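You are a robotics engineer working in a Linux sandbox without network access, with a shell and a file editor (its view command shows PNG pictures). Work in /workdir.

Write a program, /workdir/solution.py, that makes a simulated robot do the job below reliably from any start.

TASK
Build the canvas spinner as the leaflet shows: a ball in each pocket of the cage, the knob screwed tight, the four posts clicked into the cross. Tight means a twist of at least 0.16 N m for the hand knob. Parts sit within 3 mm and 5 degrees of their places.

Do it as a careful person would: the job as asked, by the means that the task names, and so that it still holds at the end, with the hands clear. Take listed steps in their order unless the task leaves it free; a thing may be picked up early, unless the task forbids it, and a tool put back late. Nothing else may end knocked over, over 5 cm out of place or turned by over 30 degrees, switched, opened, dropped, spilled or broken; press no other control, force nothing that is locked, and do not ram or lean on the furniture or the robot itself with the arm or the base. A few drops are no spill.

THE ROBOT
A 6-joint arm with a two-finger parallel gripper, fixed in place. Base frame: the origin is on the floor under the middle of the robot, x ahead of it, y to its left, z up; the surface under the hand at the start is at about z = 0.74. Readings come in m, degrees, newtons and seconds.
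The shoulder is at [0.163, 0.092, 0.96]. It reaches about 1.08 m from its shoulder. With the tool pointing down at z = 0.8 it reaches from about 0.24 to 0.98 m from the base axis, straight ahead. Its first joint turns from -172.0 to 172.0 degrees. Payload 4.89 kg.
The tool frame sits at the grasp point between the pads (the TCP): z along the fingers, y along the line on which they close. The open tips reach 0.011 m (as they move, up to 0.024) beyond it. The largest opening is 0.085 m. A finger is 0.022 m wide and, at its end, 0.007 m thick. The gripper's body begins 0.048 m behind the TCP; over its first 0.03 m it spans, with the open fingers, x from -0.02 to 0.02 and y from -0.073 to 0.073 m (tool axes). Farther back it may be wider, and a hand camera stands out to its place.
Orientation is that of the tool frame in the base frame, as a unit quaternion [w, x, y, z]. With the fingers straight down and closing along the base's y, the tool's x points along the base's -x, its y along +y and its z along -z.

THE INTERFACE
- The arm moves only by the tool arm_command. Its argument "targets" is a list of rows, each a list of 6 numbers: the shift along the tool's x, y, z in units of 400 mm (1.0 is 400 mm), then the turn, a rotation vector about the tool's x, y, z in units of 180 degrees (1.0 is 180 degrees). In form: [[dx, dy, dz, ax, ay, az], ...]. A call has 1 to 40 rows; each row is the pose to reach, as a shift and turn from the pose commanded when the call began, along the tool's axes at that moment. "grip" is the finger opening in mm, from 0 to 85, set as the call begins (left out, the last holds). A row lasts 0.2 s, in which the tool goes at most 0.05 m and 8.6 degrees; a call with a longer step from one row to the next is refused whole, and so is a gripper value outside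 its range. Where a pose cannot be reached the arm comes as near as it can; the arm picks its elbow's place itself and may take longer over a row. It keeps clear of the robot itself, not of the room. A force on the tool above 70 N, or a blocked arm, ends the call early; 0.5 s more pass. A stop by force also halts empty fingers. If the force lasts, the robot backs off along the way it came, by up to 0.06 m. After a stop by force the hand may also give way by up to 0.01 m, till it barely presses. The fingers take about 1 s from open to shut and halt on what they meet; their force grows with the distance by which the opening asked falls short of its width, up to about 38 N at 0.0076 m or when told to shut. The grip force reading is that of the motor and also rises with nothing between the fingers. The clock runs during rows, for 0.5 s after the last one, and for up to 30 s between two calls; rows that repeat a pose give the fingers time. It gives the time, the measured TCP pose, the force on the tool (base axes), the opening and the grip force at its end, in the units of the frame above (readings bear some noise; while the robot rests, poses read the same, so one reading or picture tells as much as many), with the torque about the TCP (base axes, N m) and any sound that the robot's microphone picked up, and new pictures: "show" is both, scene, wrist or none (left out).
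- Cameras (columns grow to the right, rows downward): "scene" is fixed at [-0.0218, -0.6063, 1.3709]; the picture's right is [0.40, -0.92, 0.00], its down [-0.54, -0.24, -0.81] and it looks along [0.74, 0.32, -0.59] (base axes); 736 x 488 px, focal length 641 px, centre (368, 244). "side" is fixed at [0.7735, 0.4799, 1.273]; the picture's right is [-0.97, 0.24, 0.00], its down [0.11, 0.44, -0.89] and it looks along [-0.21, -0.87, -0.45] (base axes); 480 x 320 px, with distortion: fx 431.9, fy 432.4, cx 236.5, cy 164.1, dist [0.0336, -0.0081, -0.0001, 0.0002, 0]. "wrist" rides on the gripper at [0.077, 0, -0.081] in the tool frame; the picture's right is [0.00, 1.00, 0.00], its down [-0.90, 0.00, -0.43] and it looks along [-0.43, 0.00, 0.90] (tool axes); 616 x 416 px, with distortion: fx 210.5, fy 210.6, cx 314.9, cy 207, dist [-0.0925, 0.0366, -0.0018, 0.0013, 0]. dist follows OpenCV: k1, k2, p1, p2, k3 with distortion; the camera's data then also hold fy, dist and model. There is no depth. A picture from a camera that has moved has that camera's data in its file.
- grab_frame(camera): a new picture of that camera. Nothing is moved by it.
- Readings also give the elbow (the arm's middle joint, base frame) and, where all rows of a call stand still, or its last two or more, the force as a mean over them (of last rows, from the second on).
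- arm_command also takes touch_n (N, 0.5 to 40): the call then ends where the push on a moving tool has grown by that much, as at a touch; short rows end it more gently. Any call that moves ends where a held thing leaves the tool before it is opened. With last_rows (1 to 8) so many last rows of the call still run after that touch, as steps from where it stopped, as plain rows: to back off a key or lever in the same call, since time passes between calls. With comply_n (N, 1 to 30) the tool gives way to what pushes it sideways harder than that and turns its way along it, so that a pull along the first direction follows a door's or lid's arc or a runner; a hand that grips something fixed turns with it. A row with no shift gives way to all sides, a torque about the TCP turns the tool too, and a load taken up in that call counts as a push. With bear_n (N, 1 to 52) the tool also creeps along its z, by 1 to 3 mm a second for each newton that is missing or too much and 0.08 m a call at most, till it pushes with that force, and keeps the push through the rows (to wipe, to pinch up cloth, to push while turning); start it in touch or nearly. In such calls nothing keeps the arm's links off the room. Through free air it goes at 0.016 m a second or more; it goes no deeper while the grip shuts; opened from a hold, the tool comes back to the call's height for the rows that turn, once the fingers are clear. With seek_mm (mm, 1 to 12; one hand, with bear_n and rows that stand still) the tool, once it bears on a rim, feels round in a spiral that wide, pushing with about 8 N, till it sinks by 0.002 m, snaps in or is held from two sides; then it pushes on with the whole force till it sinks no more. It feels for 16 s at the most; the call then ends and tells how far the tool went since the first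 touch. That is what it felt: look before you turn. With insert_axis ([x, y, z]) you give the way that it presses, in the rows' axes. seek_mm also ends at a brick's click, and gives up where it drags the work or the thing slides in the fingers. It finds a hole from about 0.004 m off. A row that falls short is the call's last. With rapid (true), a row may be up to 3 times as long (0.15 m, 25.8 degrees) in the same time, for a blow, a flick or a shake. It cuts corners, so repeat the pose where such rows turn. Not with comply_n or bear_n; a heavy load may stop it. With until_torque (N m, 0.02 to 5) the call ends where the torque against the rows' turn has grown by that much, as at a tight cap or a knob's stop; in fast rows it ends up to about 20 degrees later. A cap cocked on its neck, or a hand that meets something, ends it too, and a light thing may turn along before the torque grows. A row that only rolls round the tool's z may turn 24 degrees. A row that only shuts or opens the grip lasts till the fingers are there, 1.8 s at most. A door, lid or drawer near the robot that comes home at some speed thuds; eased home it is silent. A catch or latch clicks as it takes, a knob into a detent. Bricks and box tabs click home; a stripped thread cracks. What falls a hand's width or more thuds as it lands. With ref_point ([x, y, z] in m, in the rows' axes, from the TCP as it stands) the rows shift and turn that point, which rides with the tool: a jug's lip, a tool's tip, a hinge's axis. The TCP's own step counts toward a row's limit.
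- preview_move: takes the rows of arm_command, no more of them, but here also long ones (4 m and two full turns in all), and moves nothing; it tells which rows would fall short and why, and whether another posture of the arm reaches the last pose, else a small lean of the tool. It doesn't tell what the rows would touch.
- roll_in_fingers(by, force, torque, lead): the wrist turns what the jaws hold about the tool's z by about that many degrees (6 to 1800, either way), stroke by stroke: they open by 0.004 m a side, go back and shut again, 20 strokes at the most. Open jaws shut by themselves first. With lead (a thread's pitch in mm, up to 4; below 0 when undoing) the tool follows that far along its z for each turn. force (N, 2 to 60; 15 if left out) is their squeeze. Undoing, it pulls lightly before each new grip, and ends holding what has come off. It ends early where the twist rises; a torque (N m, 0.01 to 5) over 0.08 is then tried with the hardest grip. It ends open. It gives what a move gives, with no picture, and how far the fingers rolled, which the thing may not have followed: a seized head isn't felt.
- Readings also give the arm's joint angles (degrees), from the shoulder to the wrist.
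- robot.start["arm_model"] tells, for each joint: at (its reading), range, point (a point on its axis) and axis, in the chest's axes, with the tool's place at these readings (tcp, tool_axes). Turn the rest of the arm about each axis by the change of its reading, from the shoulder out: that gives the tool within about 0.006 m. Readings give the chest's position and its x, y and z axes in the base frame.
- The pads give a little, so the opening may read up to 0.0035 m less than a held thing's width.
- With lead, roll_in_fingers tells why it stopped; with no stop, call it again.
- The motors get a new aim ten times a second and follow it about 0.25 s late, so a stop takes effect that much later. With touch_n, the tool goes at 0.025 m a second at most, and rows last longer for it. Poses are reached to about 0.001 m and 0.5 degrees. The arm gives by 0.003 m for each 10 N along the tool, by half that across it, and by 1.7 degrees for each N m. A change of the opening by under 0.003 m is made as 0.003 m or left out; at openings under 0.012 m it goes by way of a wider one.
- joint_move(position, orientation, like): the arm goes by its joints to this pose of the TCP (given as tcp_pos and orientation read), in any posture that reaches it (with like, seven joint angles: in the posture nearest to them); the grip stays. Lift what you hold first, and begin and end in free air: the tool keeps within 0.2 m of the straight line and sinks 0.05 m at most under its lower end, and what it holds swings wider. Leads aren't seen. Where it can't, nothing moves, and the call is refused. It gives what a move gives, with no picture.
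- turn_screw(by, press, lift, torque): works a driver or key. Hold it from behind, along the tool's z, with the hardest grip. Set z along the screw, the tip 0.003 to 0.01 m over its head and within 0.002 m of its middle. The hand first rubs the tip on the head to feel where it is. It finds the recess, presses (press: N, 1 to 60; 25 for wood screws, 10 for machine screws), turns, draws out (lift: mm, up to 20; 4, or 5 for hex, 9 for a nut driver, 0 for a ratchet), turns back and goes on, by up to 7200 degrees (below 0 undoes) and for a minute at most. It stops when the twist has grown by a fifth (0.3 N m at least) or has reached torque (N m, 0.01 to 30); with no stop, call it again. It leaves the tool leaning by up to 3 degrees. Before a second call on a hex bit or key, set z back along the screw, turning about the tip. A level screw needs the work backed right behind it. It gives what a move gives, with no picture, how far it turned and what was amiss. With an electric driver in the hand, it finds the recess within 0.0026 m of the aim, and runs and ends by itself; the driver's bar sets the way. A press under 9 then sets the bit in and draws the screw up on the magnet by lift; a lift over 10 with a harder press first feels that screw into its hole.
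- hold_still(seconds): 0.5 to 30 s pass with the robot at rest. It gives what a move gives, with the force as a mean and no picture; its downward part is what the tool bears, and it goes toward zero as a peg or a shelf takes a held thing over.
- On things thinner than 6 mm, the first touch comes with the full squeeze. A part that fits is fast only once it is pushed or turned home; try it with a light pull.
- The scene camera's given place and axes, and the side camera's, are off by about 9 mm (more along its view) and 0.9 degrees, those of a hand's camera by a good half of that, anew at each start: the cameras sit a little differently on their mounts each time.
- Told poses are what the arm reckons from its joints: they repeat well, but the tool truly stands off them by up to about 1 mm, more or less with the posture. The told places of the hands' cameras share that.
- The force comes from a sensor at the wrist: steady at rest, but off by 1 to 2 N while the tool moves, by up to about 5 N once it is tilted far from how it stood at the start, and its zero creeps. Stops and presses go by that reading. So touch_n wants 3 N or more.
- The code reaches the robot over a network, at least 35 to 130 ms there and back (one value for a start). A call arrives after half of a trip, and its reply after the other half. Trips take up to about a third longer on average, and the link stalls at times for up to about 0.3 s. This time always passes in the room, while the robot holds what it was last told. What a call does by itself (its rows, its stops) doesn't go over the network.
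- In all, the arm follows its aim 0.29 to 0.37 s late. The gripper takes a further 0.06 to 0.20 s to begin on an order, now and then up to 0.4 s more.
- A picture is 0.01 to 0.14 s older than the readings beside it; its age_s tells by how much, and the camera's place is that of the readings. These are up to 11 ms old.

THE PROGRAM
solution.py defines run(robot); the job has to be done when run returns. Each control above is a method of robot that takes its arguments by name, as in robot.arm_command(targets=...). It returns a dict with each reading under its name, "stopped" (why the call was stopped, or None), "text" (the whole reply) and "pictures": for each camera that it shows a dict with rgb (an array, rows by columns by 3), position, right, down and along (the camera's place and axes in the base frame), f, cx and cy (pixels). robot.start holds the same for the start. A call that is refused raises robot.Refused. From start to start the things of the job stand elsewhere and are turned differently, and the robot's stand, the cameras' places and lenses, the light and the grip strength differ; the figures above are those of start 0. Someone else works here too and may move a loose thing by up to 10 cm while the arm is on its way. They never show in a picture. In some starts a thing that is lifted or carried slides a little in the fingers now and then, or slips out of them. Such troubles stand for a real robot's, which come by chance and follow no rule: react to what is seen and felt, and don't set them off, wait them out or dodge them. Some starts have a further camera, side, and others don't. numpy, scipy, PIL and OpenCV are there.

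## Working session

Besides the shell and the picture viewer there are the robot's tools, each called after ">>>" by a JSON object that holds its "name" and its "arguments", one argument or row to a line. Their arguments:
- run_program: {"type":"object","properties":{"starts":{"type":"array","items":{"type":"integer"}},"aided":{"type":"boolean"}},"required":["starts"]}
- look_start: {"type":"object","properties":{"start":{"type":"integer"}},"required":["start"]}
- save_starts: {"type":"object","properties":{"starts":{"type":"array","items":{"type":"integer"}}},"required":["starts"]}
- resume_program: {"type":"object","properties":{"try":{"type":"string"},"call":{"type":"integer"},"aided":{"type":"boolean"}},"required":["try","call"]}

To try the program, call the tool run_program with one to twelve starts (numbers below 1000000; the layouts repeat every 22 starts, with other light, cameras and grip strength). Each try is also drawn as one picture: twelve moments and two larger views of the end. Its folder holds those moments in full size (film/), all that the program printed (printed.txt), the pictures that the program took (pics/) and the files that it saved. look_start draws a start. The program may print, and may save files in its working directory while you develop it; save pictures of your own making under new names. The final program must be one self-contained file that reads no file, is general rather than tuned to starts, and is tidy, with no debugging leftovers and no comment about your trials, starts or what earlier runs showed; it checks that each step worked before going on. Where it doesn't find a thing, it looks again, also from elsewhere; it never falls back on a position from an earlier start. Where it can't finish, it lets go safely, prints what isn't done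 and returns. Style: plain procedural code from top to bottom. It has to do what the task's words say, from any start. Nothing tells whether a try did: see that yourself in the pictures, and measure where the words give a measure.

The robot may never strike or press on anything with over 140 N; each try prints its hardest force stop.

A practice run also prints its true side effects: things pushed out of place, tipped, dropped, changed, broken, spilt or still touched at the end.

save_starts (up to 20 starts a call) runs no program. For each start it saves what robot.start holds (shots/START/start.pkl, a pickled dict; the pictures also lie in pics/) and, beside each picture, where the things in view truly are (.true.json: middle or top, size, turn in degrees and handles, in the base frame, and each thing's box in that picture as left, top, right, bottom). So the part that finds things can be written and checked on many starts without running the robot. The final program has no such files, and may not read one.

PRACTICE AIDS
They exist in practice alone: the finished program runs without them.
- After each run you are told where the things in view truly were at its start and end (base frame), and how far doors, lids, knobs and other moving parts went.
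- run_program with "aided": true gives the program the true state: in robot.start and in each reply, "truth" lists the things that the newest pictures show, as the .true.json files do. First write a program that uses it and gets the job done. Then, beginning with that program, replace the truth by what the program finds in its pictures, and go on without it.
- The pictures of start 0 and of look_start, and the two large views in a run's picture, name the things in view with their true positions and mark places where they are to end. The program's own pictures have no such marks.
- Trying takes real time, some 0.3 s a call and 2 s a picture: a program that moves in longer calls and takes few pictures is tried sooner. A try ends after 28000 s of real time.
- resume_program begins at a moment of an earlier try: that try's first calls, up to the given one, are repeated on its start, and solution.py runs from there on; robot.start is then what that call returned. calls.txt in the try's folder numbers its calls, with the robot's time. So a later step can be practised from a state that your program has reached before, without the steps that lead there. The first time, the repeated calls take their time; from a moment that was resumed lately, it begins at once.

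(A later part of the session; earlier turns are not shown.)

```bash
cd /workdir && ls && cat build.sh && cat src/10_head.py && cat src/20_arm.py
```

```text
__pycache__
ba1.npy
ba1.py
build.sh
core.py
dev.py
m8.npy
mont.py
pics
runs
shots
solution.py
src
start0
t1.py
t2.py
t3.py
tr.py
tr2.py
v
vis.py
x1.py
x2.py
x3.py
xlib.py
xx.py
#!/bin/bash
# usage: build.sh [main file]   -> core.py (library) and solution.py (library + main)
cd /workdir; cat src/[1-8]*.py > core.py; cat core.py ${1:-src/90_main.py} > solution.py
"""Builds the canvas spinner: cage, five balls, cross, knob and four posts, in the leaflet's order.

Lengths are in metres and angles in radians unless a name says otherwise. A pose is a pair
(position, rotation matrix). A part is a dict with its kind and the pose of its own frame, whose
z is the part's axis.
"""
import itertools

import cv2
import numpy as np
from scipy.spatial import cKDTree
from scipy.spatial.transform import Rotation

MM = 0.001
DEG = np.pi / 180
UP = np.array([0.0, 0.0, 1.0])
TABLE = 0.74

# Sizes of the parts. Profiles run from the bottom to the top as (radius, height).
BALL_RADIUS = 9.5 * MM
BOARD = np.array([90, 250, 13]) * MM
LEAFLET = np.array([420, 193, 265]) * MM
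PLATFORM_TOP, STUD_TOP = 22 * MM, 76.7 * MM
CAGE_PLATE, CAGE_TOP, POCKET_CIRCLE = 6 * MM, 17 * MM, 40 * MM
ARM_TOP, CROSS_TOP, HOLE_CIRCLE = 14 * MM, 24 * MM, 86 * MM
PEG, POST_TOP, POST_RADIUS = 9 * MM, 45 * MM, 9 * MM
PROFILES = {
    'foot': np.array([(0, 0), (74.6, 0), (75, 10.5), (58, 20), (0, 20)]) * MM,
    'knob': np.array([(0, -7), (14.7, -7), (14.7, 4), (11.5, 7), (0, 7)]) * MM,
    'post': np.array([(0, 0), (2.8, 0), (3.8, 1), (3.8, 9), (8.85, 9), (8.85, 31), (2.7, 45), (0, 45)]) * MM,
}
PLATFORM_RADIUS = 55.2 * MM


class Unfinished(Exception):
    """A step of the job could not be done."""


# ---------------------------------------------------------------- geometry

def unit(v):
    v = np.asarray(v, float)
    return v / np.maximum(np.linalg.norm(v, axis=-1, keepdims=True), 1e-12)


def turn(rotation_vector):
    return Rotation.from_rotvec(rotation_vector).as_matrix()


def turn_vector(matrix):
    return Rotation.from_matrix(matrix).as_rotvec()


def heading(azimuth):
    azimuth = np.asarray(azimuth, float)
    return np.stack([np.cos(azimuth), np.sin(azimuth), np.zeros_like(azimuth)], -1)


def azimuth_of(v):
    return np.arctan2(v[..., 1], v[..., 0])


def wrap(angle, period=2 * np.pi):
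    return (angle + period / 2) % period - period / 2


def angle_between(a, b):
    return np.arccos(np.clip(unit(a) @ unit(b), -1, 1))


def swing(a, b):
    """The shortest rotation vector that takes direction a to direction b."""
    return unit(np.cross(a, b)) * angle_between(a, b)


def flat_gap(a, b):
    return np.linalg.norm((np.asarray(a) - b)[..., :2], axis=-1)


def at_height(p, z):
    return np.array([p[0], p[1], z])


def circle(radius, count):
    return radius * heading(np.arange(count) * 2 * np.pi / count)


def upright(azimuth):
    """The tool pointing down, its camera toward the azimuth."""
    x = heading(azimuth)
    return np.column_stack([x, np.cross(-UP, x), -UP])


def make_part(kind, p, R=None):
    return {'kind': kind, 'p': np.array(p, float), 'R': np.eye(3) if R is None else R}


def points_of(part, local):
    return np.asarray(local) @ part['R'].T + part['p']


# ---------------------------------------------------------------- the arm

def arm_sizes(start):
    """Link lengths of the arm, from its model."""
    model = start['arm_model']
    base, shoulder, _, elbow, wrist1, wrist2, _ = np.array(model['point'])
    side = np.array(model['axis'][1])
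    tcp = np.array(model['tcp'])
    wrist = wrist2 + np.array(model['axis'][5]) * ((tcp - wrist2) @ model['axis'][5])
    return {'shoulder': base + start['chest position'],
            'offset': (tcp - base) @ side,
            'upper': np.linalg.norm(np.cross(elbow - shoulder, side)),
            'fore': np.linalg.norm(np.cross(wrist1 - elbow, side)),
            'wrist': np.linalg.norm(np.cross(wrist - wrist1, side)),
            'hand': np.linalg.norm(tcp - wrist)}


def posture(arm, p, R):
    """Where the arm's joints lie for a tool pose, and how near they are to their ends."""
    z = R[:, 2]
    wrist = p - arm['hand'] * z
    out = wrist - arm['shoulder']
    first = azimuth_of(out) - np.arcsin(min(1.0, arm['offset'] / np.hypot(*out[:2])))
    side = heading(first + np.pi / 2)
    link = unit(np.cross(z, side))
    knuckle = wrist - arm['wrist'] * link
    fore_end = knuckle - arm['offset'] * side
    span = np.linalg.norm(fore_end - arm['shoulder'])
    along = (fore_end - arm['shoulder']) / span
    ahead = (span ** 2 + arm['upper'] ** 2 - arm['fore'] ** 2) / (2 * span)
    rise = np.sqrt(max(0.0, arm['upper'] ** 2 - ahead ** 2))
    return {'joints': [wrist, knuckle, fore_end,
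                       arm['shoulder'] + ahead * along + rise * np.cross(along, side)],
            'spare': arm['upper'] + arm['fore'] - span, 'span': span, 'along': along,
            'bend': angle_between(z, side),
            'roll': np.arctan2(np.cross(-link, R[:, 0]) @ z, -link @ R[:, 0])}


def reachable(arm, p, R, spare=12 * MM):
    joints = posture(arm, p, R)
    return (joints['spare'] > spare and joints['span'] > 0.26 and abs(joints['roll']) < 165 * DEG
            and abs(joints['bend'] - np.pi / 2) < 62 * DEG)


def finger_reach(opening):
    """How far the finger tips stand beyond the TCP."""
    return np.sqrt((57.15 * MM) ** 2 - (opening / 2 - 6.3 * MM) ** 2) - 33 * MM


def tool_pose(reply):
    w, x, y, z = reply['orientation']
    return np.array(reply['tcp_pos'], float), Rotation.from_quat([x, y, z, w]).as_matrix()


def note_reply(bot, reply, aim=None):
    """Keeps the reply and follows the commanded pose; aim is that pose where it is known."""
    bot['reply'] = reply
    bot['sounds'].append(str(reply.get('sound') or ''))
    p, R = tool_pose(reply)
    if aim is not None and not reply['stopped']:
        slack = turn_vector(R @ aim[1].T)
        if np.linalg.norm(p - aim[0]) < 1.5 * MM and np.linalg.norm(slack) < 0.6 * DEG:
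            p, R = aim[0] + 0.2 * (p - aim[0]), turn(0.2 * slack) @ aim[1]
    bot['p'], bot['R'] = p, R
    return reply


def command(bot, poses, **options):
    p0, R0 = bot['p'], bot['R']
    rows = [np.r_[R0.T @ (p - p0) / 0.4, turn_vector(R0.T @ R) / np.pi].tolist() for p, R in poses]
    return note_reply(bot, bot['robot'].arm_command(targets=rows, **options), poses[-1])


def line(bot, p, R=None, step=0.03, rest=1, **options):
    """One straight move of the tool."""
    p0, R0 = bot['p'], bot['R']
    twist = np.zeros(3) if R is None else turn_vector(R @ R0.T)
    count = int(max(1, np.ceil(np.linalg.norm(p - p0) / step), np.ceil(np.linalg.norm(twist) / (7 * DEG))))
    count = min(count, 40 - rest)
    shares = [k / count for k in range(1, count + 1)] + [1.0] * rest
    return command(bot, [(p0 + s * (p - p0), turn(s * twist) @ R0) for s in shares], **options)


def feel(bot, p, force=4.0, step=1.5 * MM):
    """Moves straight toward p until something is touched. Tells whether it was."""
    p0, R0 = bot['p'], bot['R']
    reply = line(bot, p, step=step, rest=0, touch_n=force)
    if 'as was asked' not in (reply['stopped'] or ''):
        return bool(reply['stopped'])
    way = unit(p - p0)
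    bot['p'], bot['R'] = p0 + way * ((bot['p'] - p0) @ way), R0
    return True


def set_grip(bot, opening):
    """Moves the fingers alone, and gives the opening that they come to."""
    aim = bot['p'], bot['R']
    command(bot, [aim], grip=round(opening / MM, 1))
    return bot['reply']['opening']


def turning_path(arm, start, goal, count):
    """Orientations between two poses, the way round that the last joint allows."""
    (p0, R0), (p1, R1) = start, goal
    lean0, lean1 = swing(-UP, R0[:, 2]), swing(-UP, R1[:, 2])
    az0, az1 = azimuth_of(turn(-lean0) @ R0[:, 0]), azimuth_of(turn(-lean1) @ R1[:, 0])
    wanted = posture(arm, p1, R1)['roll'] - posture(arm, p0, R0)['roll']
    wanted -= wrap(azimuth_of(p1 - arm['shoulder']) - azimuth_of(p0 - arm['shoulder']))
    change = wrap(az1 - az0 + wanted) - wanted
    return [turn(lean0 + s * (lean1 - lean0)) @ upright(az0 + s * change)
            for s in np.linspace(0, 1, count)]


def route(arm, start, goal, height):
    """Poses that rise, cross at the given height and come down, drawn in where the arm is too short."""
    corners = [start[0], goal[0]]
    turns = turning_path(arm, start, goal, 60)
    poses = [(p, start[1]) for p in np.linspace(start[0], at_height(start[0], max(height, start[0][2])), 20)]
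    poses += zip(np.linspace(*[at_height(c, max(height, c[2])) for c in corners], 60), turns)
    poses += [(p, goal[1]) for p in np.linspace(at_height(goal[0], max(height, goal[0][2])), goal[0], 20)]
    least = min(12 * MM, posture(arm, *start)['spare'], posture(arm, *goal)['spare'])
    drawn = []
    for p, R in poses:
        joints = posture(arm, p, R)
        drawn.append((p - max(0.0, least - joints['spare']) * unit(joints['along'] * [1, 1, 0]), R))
    return drawn


def follow(bot, poses, step=0.04, **options):
    """Runs through closely spaced poses in even rows. Tells whether it came to the end."""
    moves = [max(np.linalg.norm(b[0] - a[0]) / step, np.linalg.norm(turn_vector(b[1] @ a[1].T)) / (7.5 * DEG))
             for a, b in zip(poses, poses[1:])]
    clock = np.r_[0, np.cumsum(moves)] + 1e-9 * np.arange(len(poses))
    rows = []
    for share in np.interp(np.linspace(0, clock[-1], int(clock[-1]) + 2)[1:], clock, np.arange(len(poses))):
        k = min(int(share), len(poses) - 2)
        (pa, Ra), (pb, Rb) = poses[k], poses[k + 1]
        rows.append((pa + (share - k) * (pb - pa), turn((share - k) * turn_vector(Rb @ Ra.T)) @ Ra))
    rows.append(rows[-1])
    while rows:
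        turned = [np.linalg.norm(turn_vector(R @ bot['R'].T)) > 160 * DEG for _, R in rows[:40]]
        count = turned.index(True) if True in turned else len(turned)
        batch, rows = rows[:count], rows[count:]
        if command(bot, batch, **options)['stopped']:
            return False
    return True


def travel(bot, p, R, height=TABLE + 0.15, **options):
    return follow(bot, route(bot['arm'], (bot['p'], bot['R']), (p, R), height), **options)
```

```bash
cd /workdir && cat src/30_see.py && cat xlib.py dev.py tr.py
```

```text
# ---------------------------------------------------------------- pictures

COLOURS = {'yellow': (0.5, 0.5, -1.0), 'teal': (-1.0, 0.5, 0.5), 'red': (0.5, -1.0, 0.5),
           'wood': (1.0, 0.0, -1.0), 'blue': (-1.0, 0.0, 1.0), 'dark': (-0.6, -0.4, 0.0)}
EDGE_COLOUR = {'cage': 'yellow', 'cross': 'teal', 'post': 'red', 'board': 'wood',
               'foot': 'dark', 'knob': 'dark'}


def make_view(picture, reply):
    """A picture with its camera's data, scaled so that the grey table is 1 in each colour."""
    rgb = picture['rgb'].astype(np.float32)
    pixels = rgb[::3, ::3].reshape(-1, 3)
    grey = pixels[(np.ptp(pixels, axis=1) < 0.22 * pixels.max(1)) & (pixels.mean(1) > 70)]
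    u, _, vt = np.linalg.svd(np.array([picture['right'], picture['down'], picture['along']], float))
    return {'rgb': rgb / np.median(grey if len(grey) > 200 else pixels + 1, axis=0),
            'told': (np.array(picture['position'], float), u @ vt),
            'eye': np.array(picture['position'], float), 'axes': u @ vt,
            'f': np.array([picture['f'], picture.get('fy', picture['f'])]),
            'centre': np.array([picture['cx'], picture['cy']]),
            'dist': np.array(picture.get('dist', np.zeros(5)), float),
            'tool': tool_pose(reply), 'opening': reply['opening']}


def correct_view(view, mount):
    """Applies the camera mount's error: a shift and a turn in the camera's axes."""
    eye, axes = view['told']
    view['eye'], view['axes'] = eye + mount[:3] @ axes, turn(mount[3:]) @ axes
    return view


def look(bot):
    """A new picture of the hand's camera, taken at rest."""
    reply = command(bot, [(bot['p'], bot['R'])], show='wrist')
    return correct_view(make_view(reply['pictures']['wrist'], reply), bot['mount'])


def project(view, points):
    q = (points - view['eye']) @ view['axes'].T
    depth = np.maximum(q[..., 2], 1e-3)
    x, y = q[..., 0] / depth, q[..., 1] / depth
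    k1, k2, p1, p2, k3 = view['dist']
    r2 = np.minimum(x * x + y * y, 9.0)
    gain = 1 + r2 * (k1 + r2 * (k2 + r2 * k3))
    bent = np.stack([x * gain + 2 * p1 * x * y + p2 * (r2 + 2 * x * x),
                     y * gain + p1 * (r2 + 2 * y * y) + 2 * p2 * x * y], -1)
    return bent * view['f'] + view['centre']


def rays(view, pixels):
    matrix = np.array([[view['f'][0], 0, view['centre'][0]], [0, view['f'][1], view['centre'][1]], [0, 0, 1]])
    flat = cv2.undistortPointsIter(np.asarray(pixels, np.float64).reshape(-1, 1, 2), matrix, view['dist'],
                                   None, None, (cv2.TERM_CRITERIA_COUNT, 30, 0))[:, 0]
    return unit(np.c_[flat, np.ones(len(flat))]) @ view['axes']


def sample(image, pixels):
    pixels = np.clip(pixels, -1e4, 1e4).astype(np.float32)
    return cv2.remap(image, pixels[..., 0], pixels[..., 1], cv2.INTER_CUBIC, borderMode=cv2.BORDER_REPLICATE)


def colour(rgb, name):
    return rgb @ np.array(COLOURS[name], np.float32)


def in_sight(view, points):
    """Which points lie in the picture and not behind the hand."""
    pixels = project(view, points)
    height, width = view['rgb'].shape[:2]
    seen = (np.abs(pixels - [width / 2, height / 2]) < [width / 2 - 5, height / 2 - 5]).all(-1)
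    p, R = view['tool']
    eye, way = (view['eye'] - p) @ R, (points - view['eye']) @ R
    if np.linalg.norm(eye) > 0.2:
        return seen
    half, tip = view['opening'] / 2, finger_reach(view['opening'])
    blocks = [((-0.022, -0.08, -0.1), (0.022, 0.08, -0.044))]
    for inner, outer, wide, end in ((half - 0.001, half + 0.012, 0.0125, tip + 0.001),
                                    (min(half, 0.012) - 0.002, half + 0.045, 0.021, -0.03),
                                    (half - 0.002, half + 0.04, 0.021, tip - 0.033)):
        blocks += [((-wide, inner, -0.1), (wide, outer, end)), ((-wide, -outer, -0.1), (wide, -inner, end))]
    way = np.where(np.abs(way) < 1e-9, 1e-9, way)
    for low, high in blocks:
        a, b = (low - eye) / way, (high - eye) / way
        enter, leave = np.minimum(a, b).max(-1), np.maximum(a, b).min(-1)
        seen &= ~((enter < leave) & (leave > 0) & (enter < 1))
    return seen


# ---------------------------------------------------------------- outlines

def rim_edges(radius, count, centre, outward=1):
    normals = circle(1.0, count)
    return normals * radius + centre, normals * outward


def straight_edges(a, b, count):
    return np.linspace(a, b, count), np.tile(unit(np.cross(np.subtract(b, a), UP)), (count, 1))


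def top_edges(kind):
    """Points on the edges of a flat part's top, each with the normal of the wall under it."""
    if kind == 'cage':
        edges = [rim_edges(55 * MM, 72, CAGE_PLATE * UP)]
        edges += [rim_edges(9.5 * MM, 24, c + CAGE_PLATE * UP, -1) for c in circle(POCKET_CIRCLE, 5)]
    elif kind == 'cross':
        arm = [straight_edges(*(np.array([(ax, ay, 0), (bx, by, 0)]) * MM + ARM_TOP * UP), count)
               for ax, ay, bx, by, count in ((28, -12, 97, -12, 18), (100, -9, 100, 9, 8), (97, 12, 28, 12, 18))]
        arm.append(rim_edges(4.1 * MM, 12, (HOLE_CIRCLE, 0, ARM_TOP), -1))
        edges = [(points @ R.T, walls @ R.T) for R in (turn(k * np.pi / 2 * UP) for k in range(4))
                 for points, walls in arm]
    else:
        corners = np.array([(0.5, -0.5, 1), (0.5, 0.5, 1), (-0.5, 0.5, 1), (-0.5, -0.5, 1)]) * BOARD
        edges = [straight_edges(a, b, int(np.linalg.norm(b - a) / (4 * MM)))
                 for a, b in zip(corners, np.roll(corners, -1, 0))]
    return [np.vstack(column) for column in zip(*edges)]


def round_outline(profile, eye, spacing):
    """The outline of a turned part seen from the eye: points, tangents and outward normals."""
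    slopes = unit(np.diff(profile, axis=0)[:, ::-1] * [1, -1])
    points, tangents, normals = [], [], []
    for k, (radius, z) in enumerate(profile[1:-1]):
        out = circle(1.0, int(2 * np.pi * radius / spacing) + 4)
        rim = out * radius + z * UP
        below, above = (out * slopes[j, 0] + UP * slopes[j, 1] for j in (k, k + 1))
        keep = (((eye - rim) * below).sum(1) > 0) != (((eye - rim) * above).sum(1) > 0)
        points.append(rim[keep])
        tangents.append(np.cross(UP, out[keep]))
        normals.append((below + above)[keep])
    for (r0, z0), (r1, z1), (across, along) in zip(profile, profile[1:], slopes):
        cosine = (r0 * across - along * (eye[2] - z0)) / (np.hypot(*eye[:2]) * across + 1e-12)
        count = int(np.hypot(r1 - r0, z1 - z0) / spacing)
        if abs(cosine) < 1 and count > 1:
            for out in heading(azimuth_of(eye) + np.arccos(cosine) * np.array([1, -1])):
                a, b = out * r0 + z0 * UP, out * r1 + z1 * UP
                points.append(np.linspace(a, b, count + 2)[1:-1])
                tangents.append(np.tile(unit(b - a), (count, 1)))
                normals.append(np.tile(out * across + UP * along, (count, 1)))
    points, tangents, normals = np.vstack(points), np.vstack(tangents), np.vstack(normals)
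    probes = points[:, None] + unit(eye - points)[:, None] * np.linspace(-0.04, 0.04, 41)[:, None]
    solid = np.interp(probes[..., 2], profile[:, 1] + 1e-9 * np.arange(len(profile)), profile[:, 0])
    free = (np.hypot(probes[..., 0], probes[..., 1]) > solid - 0.5 * MM).all(1)
    return points[free], tangents[free], normals[free]


def outline(part, view):
    """A part's edges that the view can show: points, and in the picture their places and outward normals."""
    kind = part['kind']
    eye = (view['eye'] - part['p']) @ part['R']
    if kind in PROFILES:
        points, tangents, normals = round_outline(PROFILES[kind], eye, (6 if kind == 'foot' else 1.5) * MM)
        if kind == 'foot':
            rim, inward = rim_edges(PLATFORM_RADIUS, 72, PLATFORM_TOP * UP, -1)
            points, normals = np.vstack([points, rim]), np.vstack([normals, inward])
            tangents = np.vstack([tangents, np.cross(UP, inward)])
    else:
        points, normals = top_edges(kind)
        sharp = (unit(eye - points) * normals).sum(1) < 0.05
        points, normals = points[sharp], normals[sharp]
        tangents = np.cross(UP, normals)
    points = points_of(part, points)
    pixels = project(view, points)
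    along = unit(project(view, points + 1e-4 * tangents @ part['R'].T) - pixels)
    across = along[:, ::-1] * [1, -1]
    across *= np.sign(((project(view, points + 1e-4 * normals @ part['R'].T) - pixels) * across).sum(1))[:, None]
    seen = in_sight(view, points)
    return points[seen], pixels[seen], across[seen]


def edge_offsets(image, pixels, across, reach):
    """How far out from each place the image falls most steeply, and by how much it falls there."""
    steps = np.arange(-reach - 1.5, reach + 1.6, 0.5)
    profile = sample(image, pixels[:, None] + across[:, None] * steps[:, None])
    fall = profile[:, :-4] - profile[:, 4:]
    best = (fall * (1 - 0.3 * (steps[2:-2] / reach) ** 2))[:, 1:-1].argmax(1) + 1
    a, b, c = (fall[np.arange(len(best)), best + k] for k in (-1, 0, 1))
    peak = np.clip(0.5 * (a - c) / np.minimum(a - 2 * b + c, -1e-6), -1, 1)
    return steps[best + 2] + 0.5 * peak, np.where((b >= a) & (b >= c), b, 0)


def edge_equations(part, view, reach):
    """Edge misses in pixels, their weights, and how they change with the part's and the camera's pose."""
    points, pixels, across = outline(part, view)
    if len(points) < 6:
        return np.zeros(0), np.zeros(0), np.zeros((0, 6)), np.zeros((0, 6))
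    image = colour(view['rgb'], EDGE_COLOUR[part['kind']])
    miss, fall = edge_offsets(image, pixels, across, reach)
    strong = np.clip(fall / max(0.06, 0.5 * np.percentile(fall, 70)), 0, 1) ** 2 * (fall > 0.03)
    slope = np.stack([((project(view, points + 1e-5 * e) - pixels) * across).sum(1) for e in np.eye(3)], 1) / 1e-5
    by_part = np.c_[slope, np.cross(points - part['p'], slope)]
    by_camera = np.c_[-slope @ view['axes'].T, np.cross(points - view['eye'], slope) @ view['axes'].T]
    return miss, strong, by_part, by_camera


def fit(part, views, spread, reaches=(6, 4, 3, 2, 2), frame=np.eye(3)):
    """Moves a part's model onto its edges in the views.

    spread is how far its three shifts and three turns, along the frame's axes, may be off.
    The result holds 'match', the share of its outline that was found, and 'count', the points looked at.
    """
    fitted, moved = dict(part), np.zeros(6)
    basis = np.kron(np.eye(2), frame)
    prior = 1 / np.square(spread)
    for reach in reaches:
        miss, strong, slopes, _ = map(np.concatenate, zip(*(edge_equations(fitted, v, reach) for v in views)))
        slopes, step = slopes @ basis, np.zeros(6)
        for _ in range(6):
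            weight = strong / (1 + ((miss - slopes @ step) / (0.25 * reach)) ** 2) / reach
            step = np.linalg.solve((slopes.T * weight) @ slopes + np.diag(prior),
                                   (slopes.T * weight) @ miss - prior * moved)
        moved += step
        fitted['p'], fitted['R'] = part['p'] + frame @ moved[:3], turn(frame @ moved[3:]) @ part['R']
    found = (np.abs(miss - slopes @ step) < 0.9) & (strong > 0.25)
    fitted['match'], fitted['count'] = found.sum() / max(len(found), 1), len(found)
    return fitted


FIXED = 1e-6
LYING = np.array([20 * MM, 20 * MM, FIXED, FIXED, FIXED, 20 * DEG])


def fit_mount(parts, views, mount, reaches):
    """Finds the error of the hand camera's mount from several views of parts that lie on the table."""
    parts = [dict(part) for part in parts]
    size = 6 + 4 * len(parts)
    prior = 1 / np.square(np.r_[[5 * MM] * 3, [0.6 * DEG] * 3, [20 * MM, 20 * MM, 0.15 * MM, 0.3] * len(parts)])
    for reach in reaches:
        rows = []
        for view in views:
            correct_view(view, mount)
            for k, part in enumerate(parts):
                miss, strong, by_part, by_camera = edge_equations(part, view, reach)
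                slopes = np.zeros((len(miss), size))
                slopes[:, :6], slopes[:, 6 + 4 * k:10 + 4 * k] = by_camera, by_part[:, [0, 1, 2, 5]]
                rows.append((miss, strong, slopes))
        miss, strong, slopes = map(np.concatenate, zip(*rows))
        moved = np.r_[mount, np.ravel([(0, 0, part['p'][2] - TABLE, 0) for part in parts])]
        step = np.zeros(size)
        for _ in range(6):
            weight = strong / (1 + ((miss - slopes @ step) / (0.25 * reach)) ** 2) / reach
            step = np.linalg.solve((slopes.T * weight) @ slopes + np.diag(prior),
                                   (slopes.T * weight) @ miss - prior * moved)
        mount = mount + step[:6]
        for part, change in zip(parts, step[6:].reshape(-1, 4)):
            part['p'], part['R'] = part['p'] + change[:3], turn(change[3] * UP) @ part['R']
    for view in views:
        correct_view(view, mount)
    found = (np.abs(miss - slopes @ step) < 0.9) & (strong > 0.25)
    return mount, parts, found.sum() / max(len(found), 1)


import pickle
np.set_printoptions(precision=4,suppress=True,linewidth=200)
STD={'stopped','text','t','tcp_pos','orientation','wrist_force','mean force','moment','opening','grasp_force','joint angles','elbow',"joints allow a turn about the tool's z of",'chest position','chest axes','truth','pictures'}
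def say(bot,tag,*a):
    r=bot['reply']
    print(tag,r['t'],r['tcp_pos'],'F',r.get('mean force') or r['wrist_force'],'M',r['moment'],'op',r['opening'],r['grasp_force'],(r['stopped'] or '')[:200],{k:v for k,v in r.items() if k not in STD} or '',*a)
def tru(bot,name):
    return [t for t in bot['reply']['truth'] if t['name']==name]
def xbot(robot,s=8):
    st=pickle.load(open(f'/workdir/shots/{s}/start.pkl','rb'))
    bot={'robot':robot,'arm':arm_sizes(st),'sounds':[],'mount':np.load(f'/workdir/m{s}.npy')}
    note_reply(bot,robot.start); return bot
SAVED=[]
def keep(v,tag):
    SAVED.append((tag,v)); pickle.dump(SAVED,open('views.pkl','wb')); return v
def both(bot):
    r=command(bot,[(bot['p'],bot['R'])],show='both'); return r
from core import *
import pickle,glob,json
np.set_printoptions(precision=4,suppress=True,linewidth=200)
def draw(view,parts,box=None,S=4,gamma=0.8):
    im=(np.clip(view['rgb']/1.5,0,1)**gamma*255).astype(np.uint8)[...,::-1]
    if box is None: x0,y0,x1,y1=0,0,im.shape[1],im.shape[0]
    elif np.isscalar(box):
        c=project(view,parts[0]['p']).astype(int); x0,y0,x1,y1=c[0]-box//2,c[1]-box//2,c[0]+box//2,c[1]+box//2
    else: x0,y0,x1,y1=box
    im=cv2.copyMakeBorder(im,500,500,500,500,cv2.BORDER_CONSTANT)[y0+500:y1+500,x0+500:x1+500]
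    im=cv2.resize(im,None,fx=S,fy=S,interpolation=cv2.INTER_CUBIC)
    for p in parts:
        if p['kind']=='ball':
            w=unit(view['eye']-p['p']); a=unit(np.cross(w,[1,0,0])); px=project(view,p['p']+circle(BALL_RADIUS,24)@np.array([a,np.cross(w,a),w]))
        else: px=outline(p,view)[1]
        for u in (px-[x0,y0]+0.5)*S-0.5: cv2.circle(im,(int(u[0]*4),int(u[1]*4)),5,(0,255,0),-1,cv2.LINE_AA,2)
    return im
def sheet(ims,cols,out='/workdir/v/a.png'):
    h=max(i.shape[0] for i in ims);w=max(i.shape[1] for i in ims)
    M=np.zeros(((len(ims)+cols-1)//cols*h,cols*w,3),np.uint8)
    for k,i in enumerate(ims): M[k//cols*h:k//cols*h+i.shape[0],k%cols*w:k%cols*w+i.shape[1]]=i
    cv2.imwrite(out,M)
def lying(c,az):
    a=heading(az); return make_part('post',np.array(c)-a*0.0225,np.column_stack([UP,np.cross(a,UP),a]))
import json,pickle,numpy as np,glob
def truth(s):
    out=[]
    for c in ['scene','wrist','side']:
        try: T=json.load(open(f'shots/{s}/pics/000_{c}.true.json'))['things']
        except Exception: continue
        for t in T:
            if not any(o['name']==t['name'] and o['centre']==t['centre'] for o in out): out.append(t)
    return out
if __name__=='__main__':
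  for s in range(22):
    d=pickle.load(open(f'shots/{s}/start.pkl','rb'))
    print('---',s,d['tcp_pos'],d['orientation'],d['joint angles'],list(d['pictures']),d['chest position'],d['pictures']['scene']['position'],d['pictures']['scene']['f'],d['pictures']['wrist']['f'],d['pictures']['wrist']['rgb'].shape,d['pictures']['scene']['rgb'].shape)
    for t in sorted(truth(s),key=lambda t:t['name']):
        print('   %-14s'%t['name'],t['centre'],t['size'],t['yaw'],t['tilt'],t['foot_top_z'],'r=%.2f'%np.hypot(*t['centre'][:2]))
```

```bash
cd /workdir && cat x1.py x2.py x3.py
```

```text
def run(robot):
    bot=xbot(robot); print(bot['arm'])
    az=np.radians(-135); R=upright(az)
    foot=make_part('foot',[.461,.403,.74]); cage=make_part('cage',[.2905,.5766,.74],turn(UP*.313)); cross=make_part('cross',[.29,.3726,.74],turn(UP*np.pi/4))
    # hand picture
    eye=robot.start['pictures']['scene']['position']; print(eye)
    p=np.array([0.72,0.3,1.12]); a=azimuth_of(eye-p)
    Rr=[upright(a+s*np.pi/2) for s in(1,-1)]; Rr=min(Rr,key=lambda R:abs(posture(bot['arm'],p,R)['roll']))
    travel(bot,p,Rr,grip=20); r=both(bot); keep(make_view(r['pictures']['scene'],r),'hand'); print(r['joint angles'],np.degrees(posture(bot['arm'],p,Rr)['roll']))
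    travel(bot,at_height(foot['p'],.86),R,grip=45); foot=fit(foot,[keep(look(bot),'foot')],LYING); print(foot['p'],foot['match'])
    travel(bot,at_height(cage['p'],.80),R); cage=fit(cage,[keep(look(bot),'cage')],LYING); print(cage['p'],cage['match'])
    feel(bot,at_height(cage['p'],TABLE+CAGE_PLATE+1.5*MM+finger_reach(.025)),step=.004); say(bot,'down')
    set_grip(bot,0); say(bot,'grip')
    p,Rt=tool_pose(bot['reply']); rel=Rt.T@(cage['p']-p),Rt.T@cage['R']
    travel(bot,at_height(foot['p'],TABLE+STUD_TOP+.005+.031),R,height=.88); v=keep(look(bot),'cage held'); say(bot,'over')
    p,Rt=v['tool']; guess=make_part('cage',p+Rt@rel[0],Rt@rel[1])
    c=fit(guess,[v],np.array([3*MM,3*MM,1*MM,2*DEG,2*DEG,10*DEG])); print('held',guess['p'],c['p'],c['R'][:,2],c['match'],c['count'])
    f2=fit(foot,[v],LYING,(3,2,2)); print('foot again',f2['p'],f2['match'],f2['count'])
    line(bot,bot['p']+(foot['p']-c['p'])*[1,1,0])
    feel(bot,at_height(bot['p'],TABLE+PLATFORM_TOP+.031-.004),step=.002); say(bot,'lower')
    set_grip(bot,.04); say(bot,'open'); line(bot,at_height(bot['p'],.86)); v=keep(look(bot),'cage on'); print(tru(bot,'ball cage'),tru(bot,'spinner foot'))
    cage=fit(dict(c,p=at_height(foot['p'],TABLE+PLATFORM_TOP)),[v],LYING); print(cage['p'],cage['match'])
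    balls=[np.array(t['centre']) for t in robot.start['truth'] if t['name']=='steel ball']
    for k,b in enumerate(balls):
        a=az if k not in (1,2) else np.radians(-100 if k==1 else -180)
        if k==3: a=np.radians(180)
        travel(bot,at_height(b,.80),upright(a),height=.86,grip=32); keep(look(bot),'ball')
        feel(bot,b+UP*(.024-.005),step=.004); say(bot,'down'); set_grip(bot,0); say(bot,'grip')
        pk=points_of(cage,circle(POCKET_CIRCLE,5)[k]); ra=azimuth_of(pk-cage['p'])
        Rr=min([upright(ra),upright(ra+np.pi)],key=lambda R:abs(posture(bot['arm'],pk,R)['roll']))
        travel(bot,at_height(pk,TABLE+PLATFORM_TOP+BALL_RADIUS+.019+.015),Rr,height=.86); keep(look(bot),'ball held')
        feel(bot,bot['p']-UP*.018); say(bot,'set'); set_grip(bot,.028); say(bot,'open'); line(bot,at_height(bot['p'],.86)); v=keep(look(bot),'ball in')
        cage=fit(cage,[v],LYING); print(cage['p'],np.degrees(azimuth_of(cage['R'][:,0])),cage['match'],[t['centre'] for t in tru(bot,'steel ball')][k:k+1],pk)
    travel(bot,at_height(cross['p'],.81),R,grip=45); cross=fit(cross,[keep(look(bot),'cross')],LYING); print(cross['p'],cross['match'])
    feel(bot,at_height(cross['p'],TABLE+ARM_TOP+1.5*MM+finger_reach(.03)),step=.004); say(bot,'down')
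    set_grip(bot,0); say(bot,'grip')
    p,Rt=tool_pose(bot['reply']); rel=Rt.T@(cross['p']-p),Rt.T@cross['R']
    travel(bot,at_height(foot['p'],TABLE+STUD_TOP+.005+.039),R,height=.89); v=keep(look(bot),'cross held'); say(bot,'over')
    p,Rt=v['tool']; guess=make_part('cross',p+Rt@rel[0],Rt@rel[1])
    c=fit(guess,[v],np.array([3*MM,3*MM,1*MM,2*DEG,2*DEG,10*DEG])); print('held',guess['p'],c['p'],c['R'][:,2],c['match'],c['count'])
    line(bot,bot['p']+(cage['p']-c['p'])*[1,1,0])
    feel(bot,at_height(bot['p'],TABLE+PLATFORM_TOP+.019+.039-.004),step=.002); say(bot,'lower')
    set_grip(bot,.045); say(bot,'open'); line(bot,at_height(bot['p'],.88)); v=keep(look(bot),'cross on'); both(bot); print(tru(bot,'spinner cross'),tru(bot,'spinner foot'))
def run(robot):
    bot=xbot(robot)
    az=np.radians(-135); R=upright(az)
    cross=make_part('cross',[.461,.403,.781],turn(UP*np.radians(44)))
    cross=fit(cross,[keep(look(bot),'cross')],LYING); print(cross['p'],cross['match'])
    foot=fit(make_part('foot',[.461,.403,.74]),[SAVED[-1][1]],LYING); print(foot['p'],foot['match'])
    knob=make_part('knob',[.698,.6366,.747])
    travel(bot,at_height(knob['p'],.80),R,grip=45); knob=fit(knob,[keep(look(bot),'knob')],LYING); print(knob['p'],knob['match'])
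    feel(bot,at_height(knob['p'],TABLE+3*MM+finger_reach(.03)),step=.004); say(bot,'down')
    set_grip(bot,0); say(bot,'grip')
    p,Rt=tool_pose(bot['reply']); rel=Rt.T@(knob['p']-p),Rt.T@knob['R']
    travel(bot,at_height(foot['p'],TABLE+STUD_TOP+.005+.0265),R,height=.89); v=keep(look(bot),'knob held'); say(bot,'over')
    p,Rt=v['tool']; guess=make_part('knob',p+Rt@rel[0],Rt@rel[1])
    c=fit(guess,[v],np.array([3*MM,3*MM,.3*MM,.1*DEG,.1*DEG,FIXED])); print('held',guess['p'],c['p'],c['R'][:,2],c['match'],c['count'])
    line(bot,bot['p']+(foot['p']-c['p'])*[1,1,0]); say(bot,'aligned')
    feel(bot,bot['p']-UP*.02,step=.001); say(bot,'lower'); keep(look(bot),'knob on'); print(tru(bot,'hand knob'))
    for k in range(4):
        note_reply(bot,robot.roll_in_fingers(by=720,force=15,torque=0.2,lead=1.0)); say(bot,'roll'); print(bot['reply']['text'][:300]); keep(look(bot),'rolled'); print(tru(bot,'hand knob'),tru(bot,'spinner foot')[0]['yaw'],tru(bot,'spinner cross')[0]['yaw'])
def lying(c,az):
    a=heading(az); return make_part('post',np.array(c)-a*0.0225,np.column_stack([UP,np.cross(a,UP),a]))
def run(robot):
    bot=xbot(robot); th=32*DEG
    line(bot,at_height(bot['p'],.88)); travel(bot,np.array([.461,.403,.88]),upright(np.radians(-135)),grip=30)
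    cross=make_part('cross',[.461,.403,.781],turn(UP*np.radians(43)))
    cross=fit(cross,[keep(look(bot),'cross')],LYING); print(cross['p'],cross['match'])
    post=lying([.423,.62,.749],176*DEG)
    travel(bot,np.array([.423,.62,.80]),upright(176*DEG)); post=fit(post,[keep(look(bot),'post')],LYING); print(post['p'],post['R'][:,2],post['match'])
    a=post['R'][:,2]; x=np.cos(th)*a-np.sin(th)*UP; z=-np.cos(th)*UP-np.sin(th)*a; R=np.column_stack([x,np.cross(z,x),z])
    p=post['p']+a*.0295-UP*.0075-x*.011-z*finger_reach(.018)
    travel(bot,p+UP*.03,R,height=.82); keep(look(bot),'pre'); feel(bot,p,step=.003); say(bot,'down'); set_grip(bot,0); say(bot,'grip')
    p,Rt=tool_pose(bot['reply']); rel=Rt.T@(post['p']-p),Rt.T@post['R']
    keep(look(bot),'gripped')
    best=None
    for k in range(4):
        aa=azimuth_of(cross['R'][:,0])+k*np.pi/2; hole=cross['p']+heading(aa)*HOLE_CIRCLE+UP*ARM_TOP
        for off in np.radians([0,30,-30,60,-60,90,-90]):
            u=heading(aa+off); Rp=np.column_stack([u,np.cross(UP,u),UP]); Ri=Rp@rel[1].T; pi=hole+UP*.006-Ri@rel[0]; J=posture(bot['arm'],pi,Ri)
            if reachable(bot['arm'],pi,Ri):
                print(k,round(off/DEG),'z1 %.3f span %.2f bend %.0f roll %.0f'%(J['joints'][1][2],J['span'],J['bend']/DEG,J['roll']/DEG))
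                if k==3 and abs(off+60*DEG)<.01: best=(pi,Ri,hole)
    pi,Ri,hole=best
    print(travel(bot,pi+UP*.004,Ri,height=.92)); v=keep(look(bot),'over'); say(bot,'over',bot['reply']['joint angles'])
    c2=fit(cross,[v],LYING,(3,2,2)); print(c2['p'],c2['match'],c2['count']); h2=min(points_of(c2,circle(HOLE_CIRCLE,4)+UP*ARM_TOP),key=lambda h:flat_gap(h,hole)); print('hole',hole,h2)
    p,Rt=v['tool']; guess=make_part('post',p+Rt@rel[0],Rt@rel[1])
    c=fit(guess,[v],np.array([1*MM,1*MM,1*MM,.2*DEG,2*DEG,.2*DEG]),frame=Rt); print('held',guess['p'],c['p'],c['R'][:,2],c['match'],c['count'],tru(bot,'canvas post'))
    line(bot,bot['p']+(h2-c['p'])*[1,1,0]); say(bot,'aligned')
    feel(bot,bot['p']-UP*.022,step=.001,force=3); say(bot,'lower'); p,Rt=tool_pose(bot['reply']); print('peg end',p+Rt@rel[0]); keep(look(bot),'in'); both(bot)
    for k in range(7):
        line(bot,bot['p']-UP*.0015,rest=2); say(bot,'push'); p,Rt=tool_pose(bot['reply']); print('peg end',p+Rt@rel[0])
        if abs(bot['reply']['mean force'][2])>25: break
    keep(look(bot),'pushed'); both(bot); print(tru(bot,'canvas post'),tru(bot,'spinner foot'),tru(bot,'spinner cross'))
```

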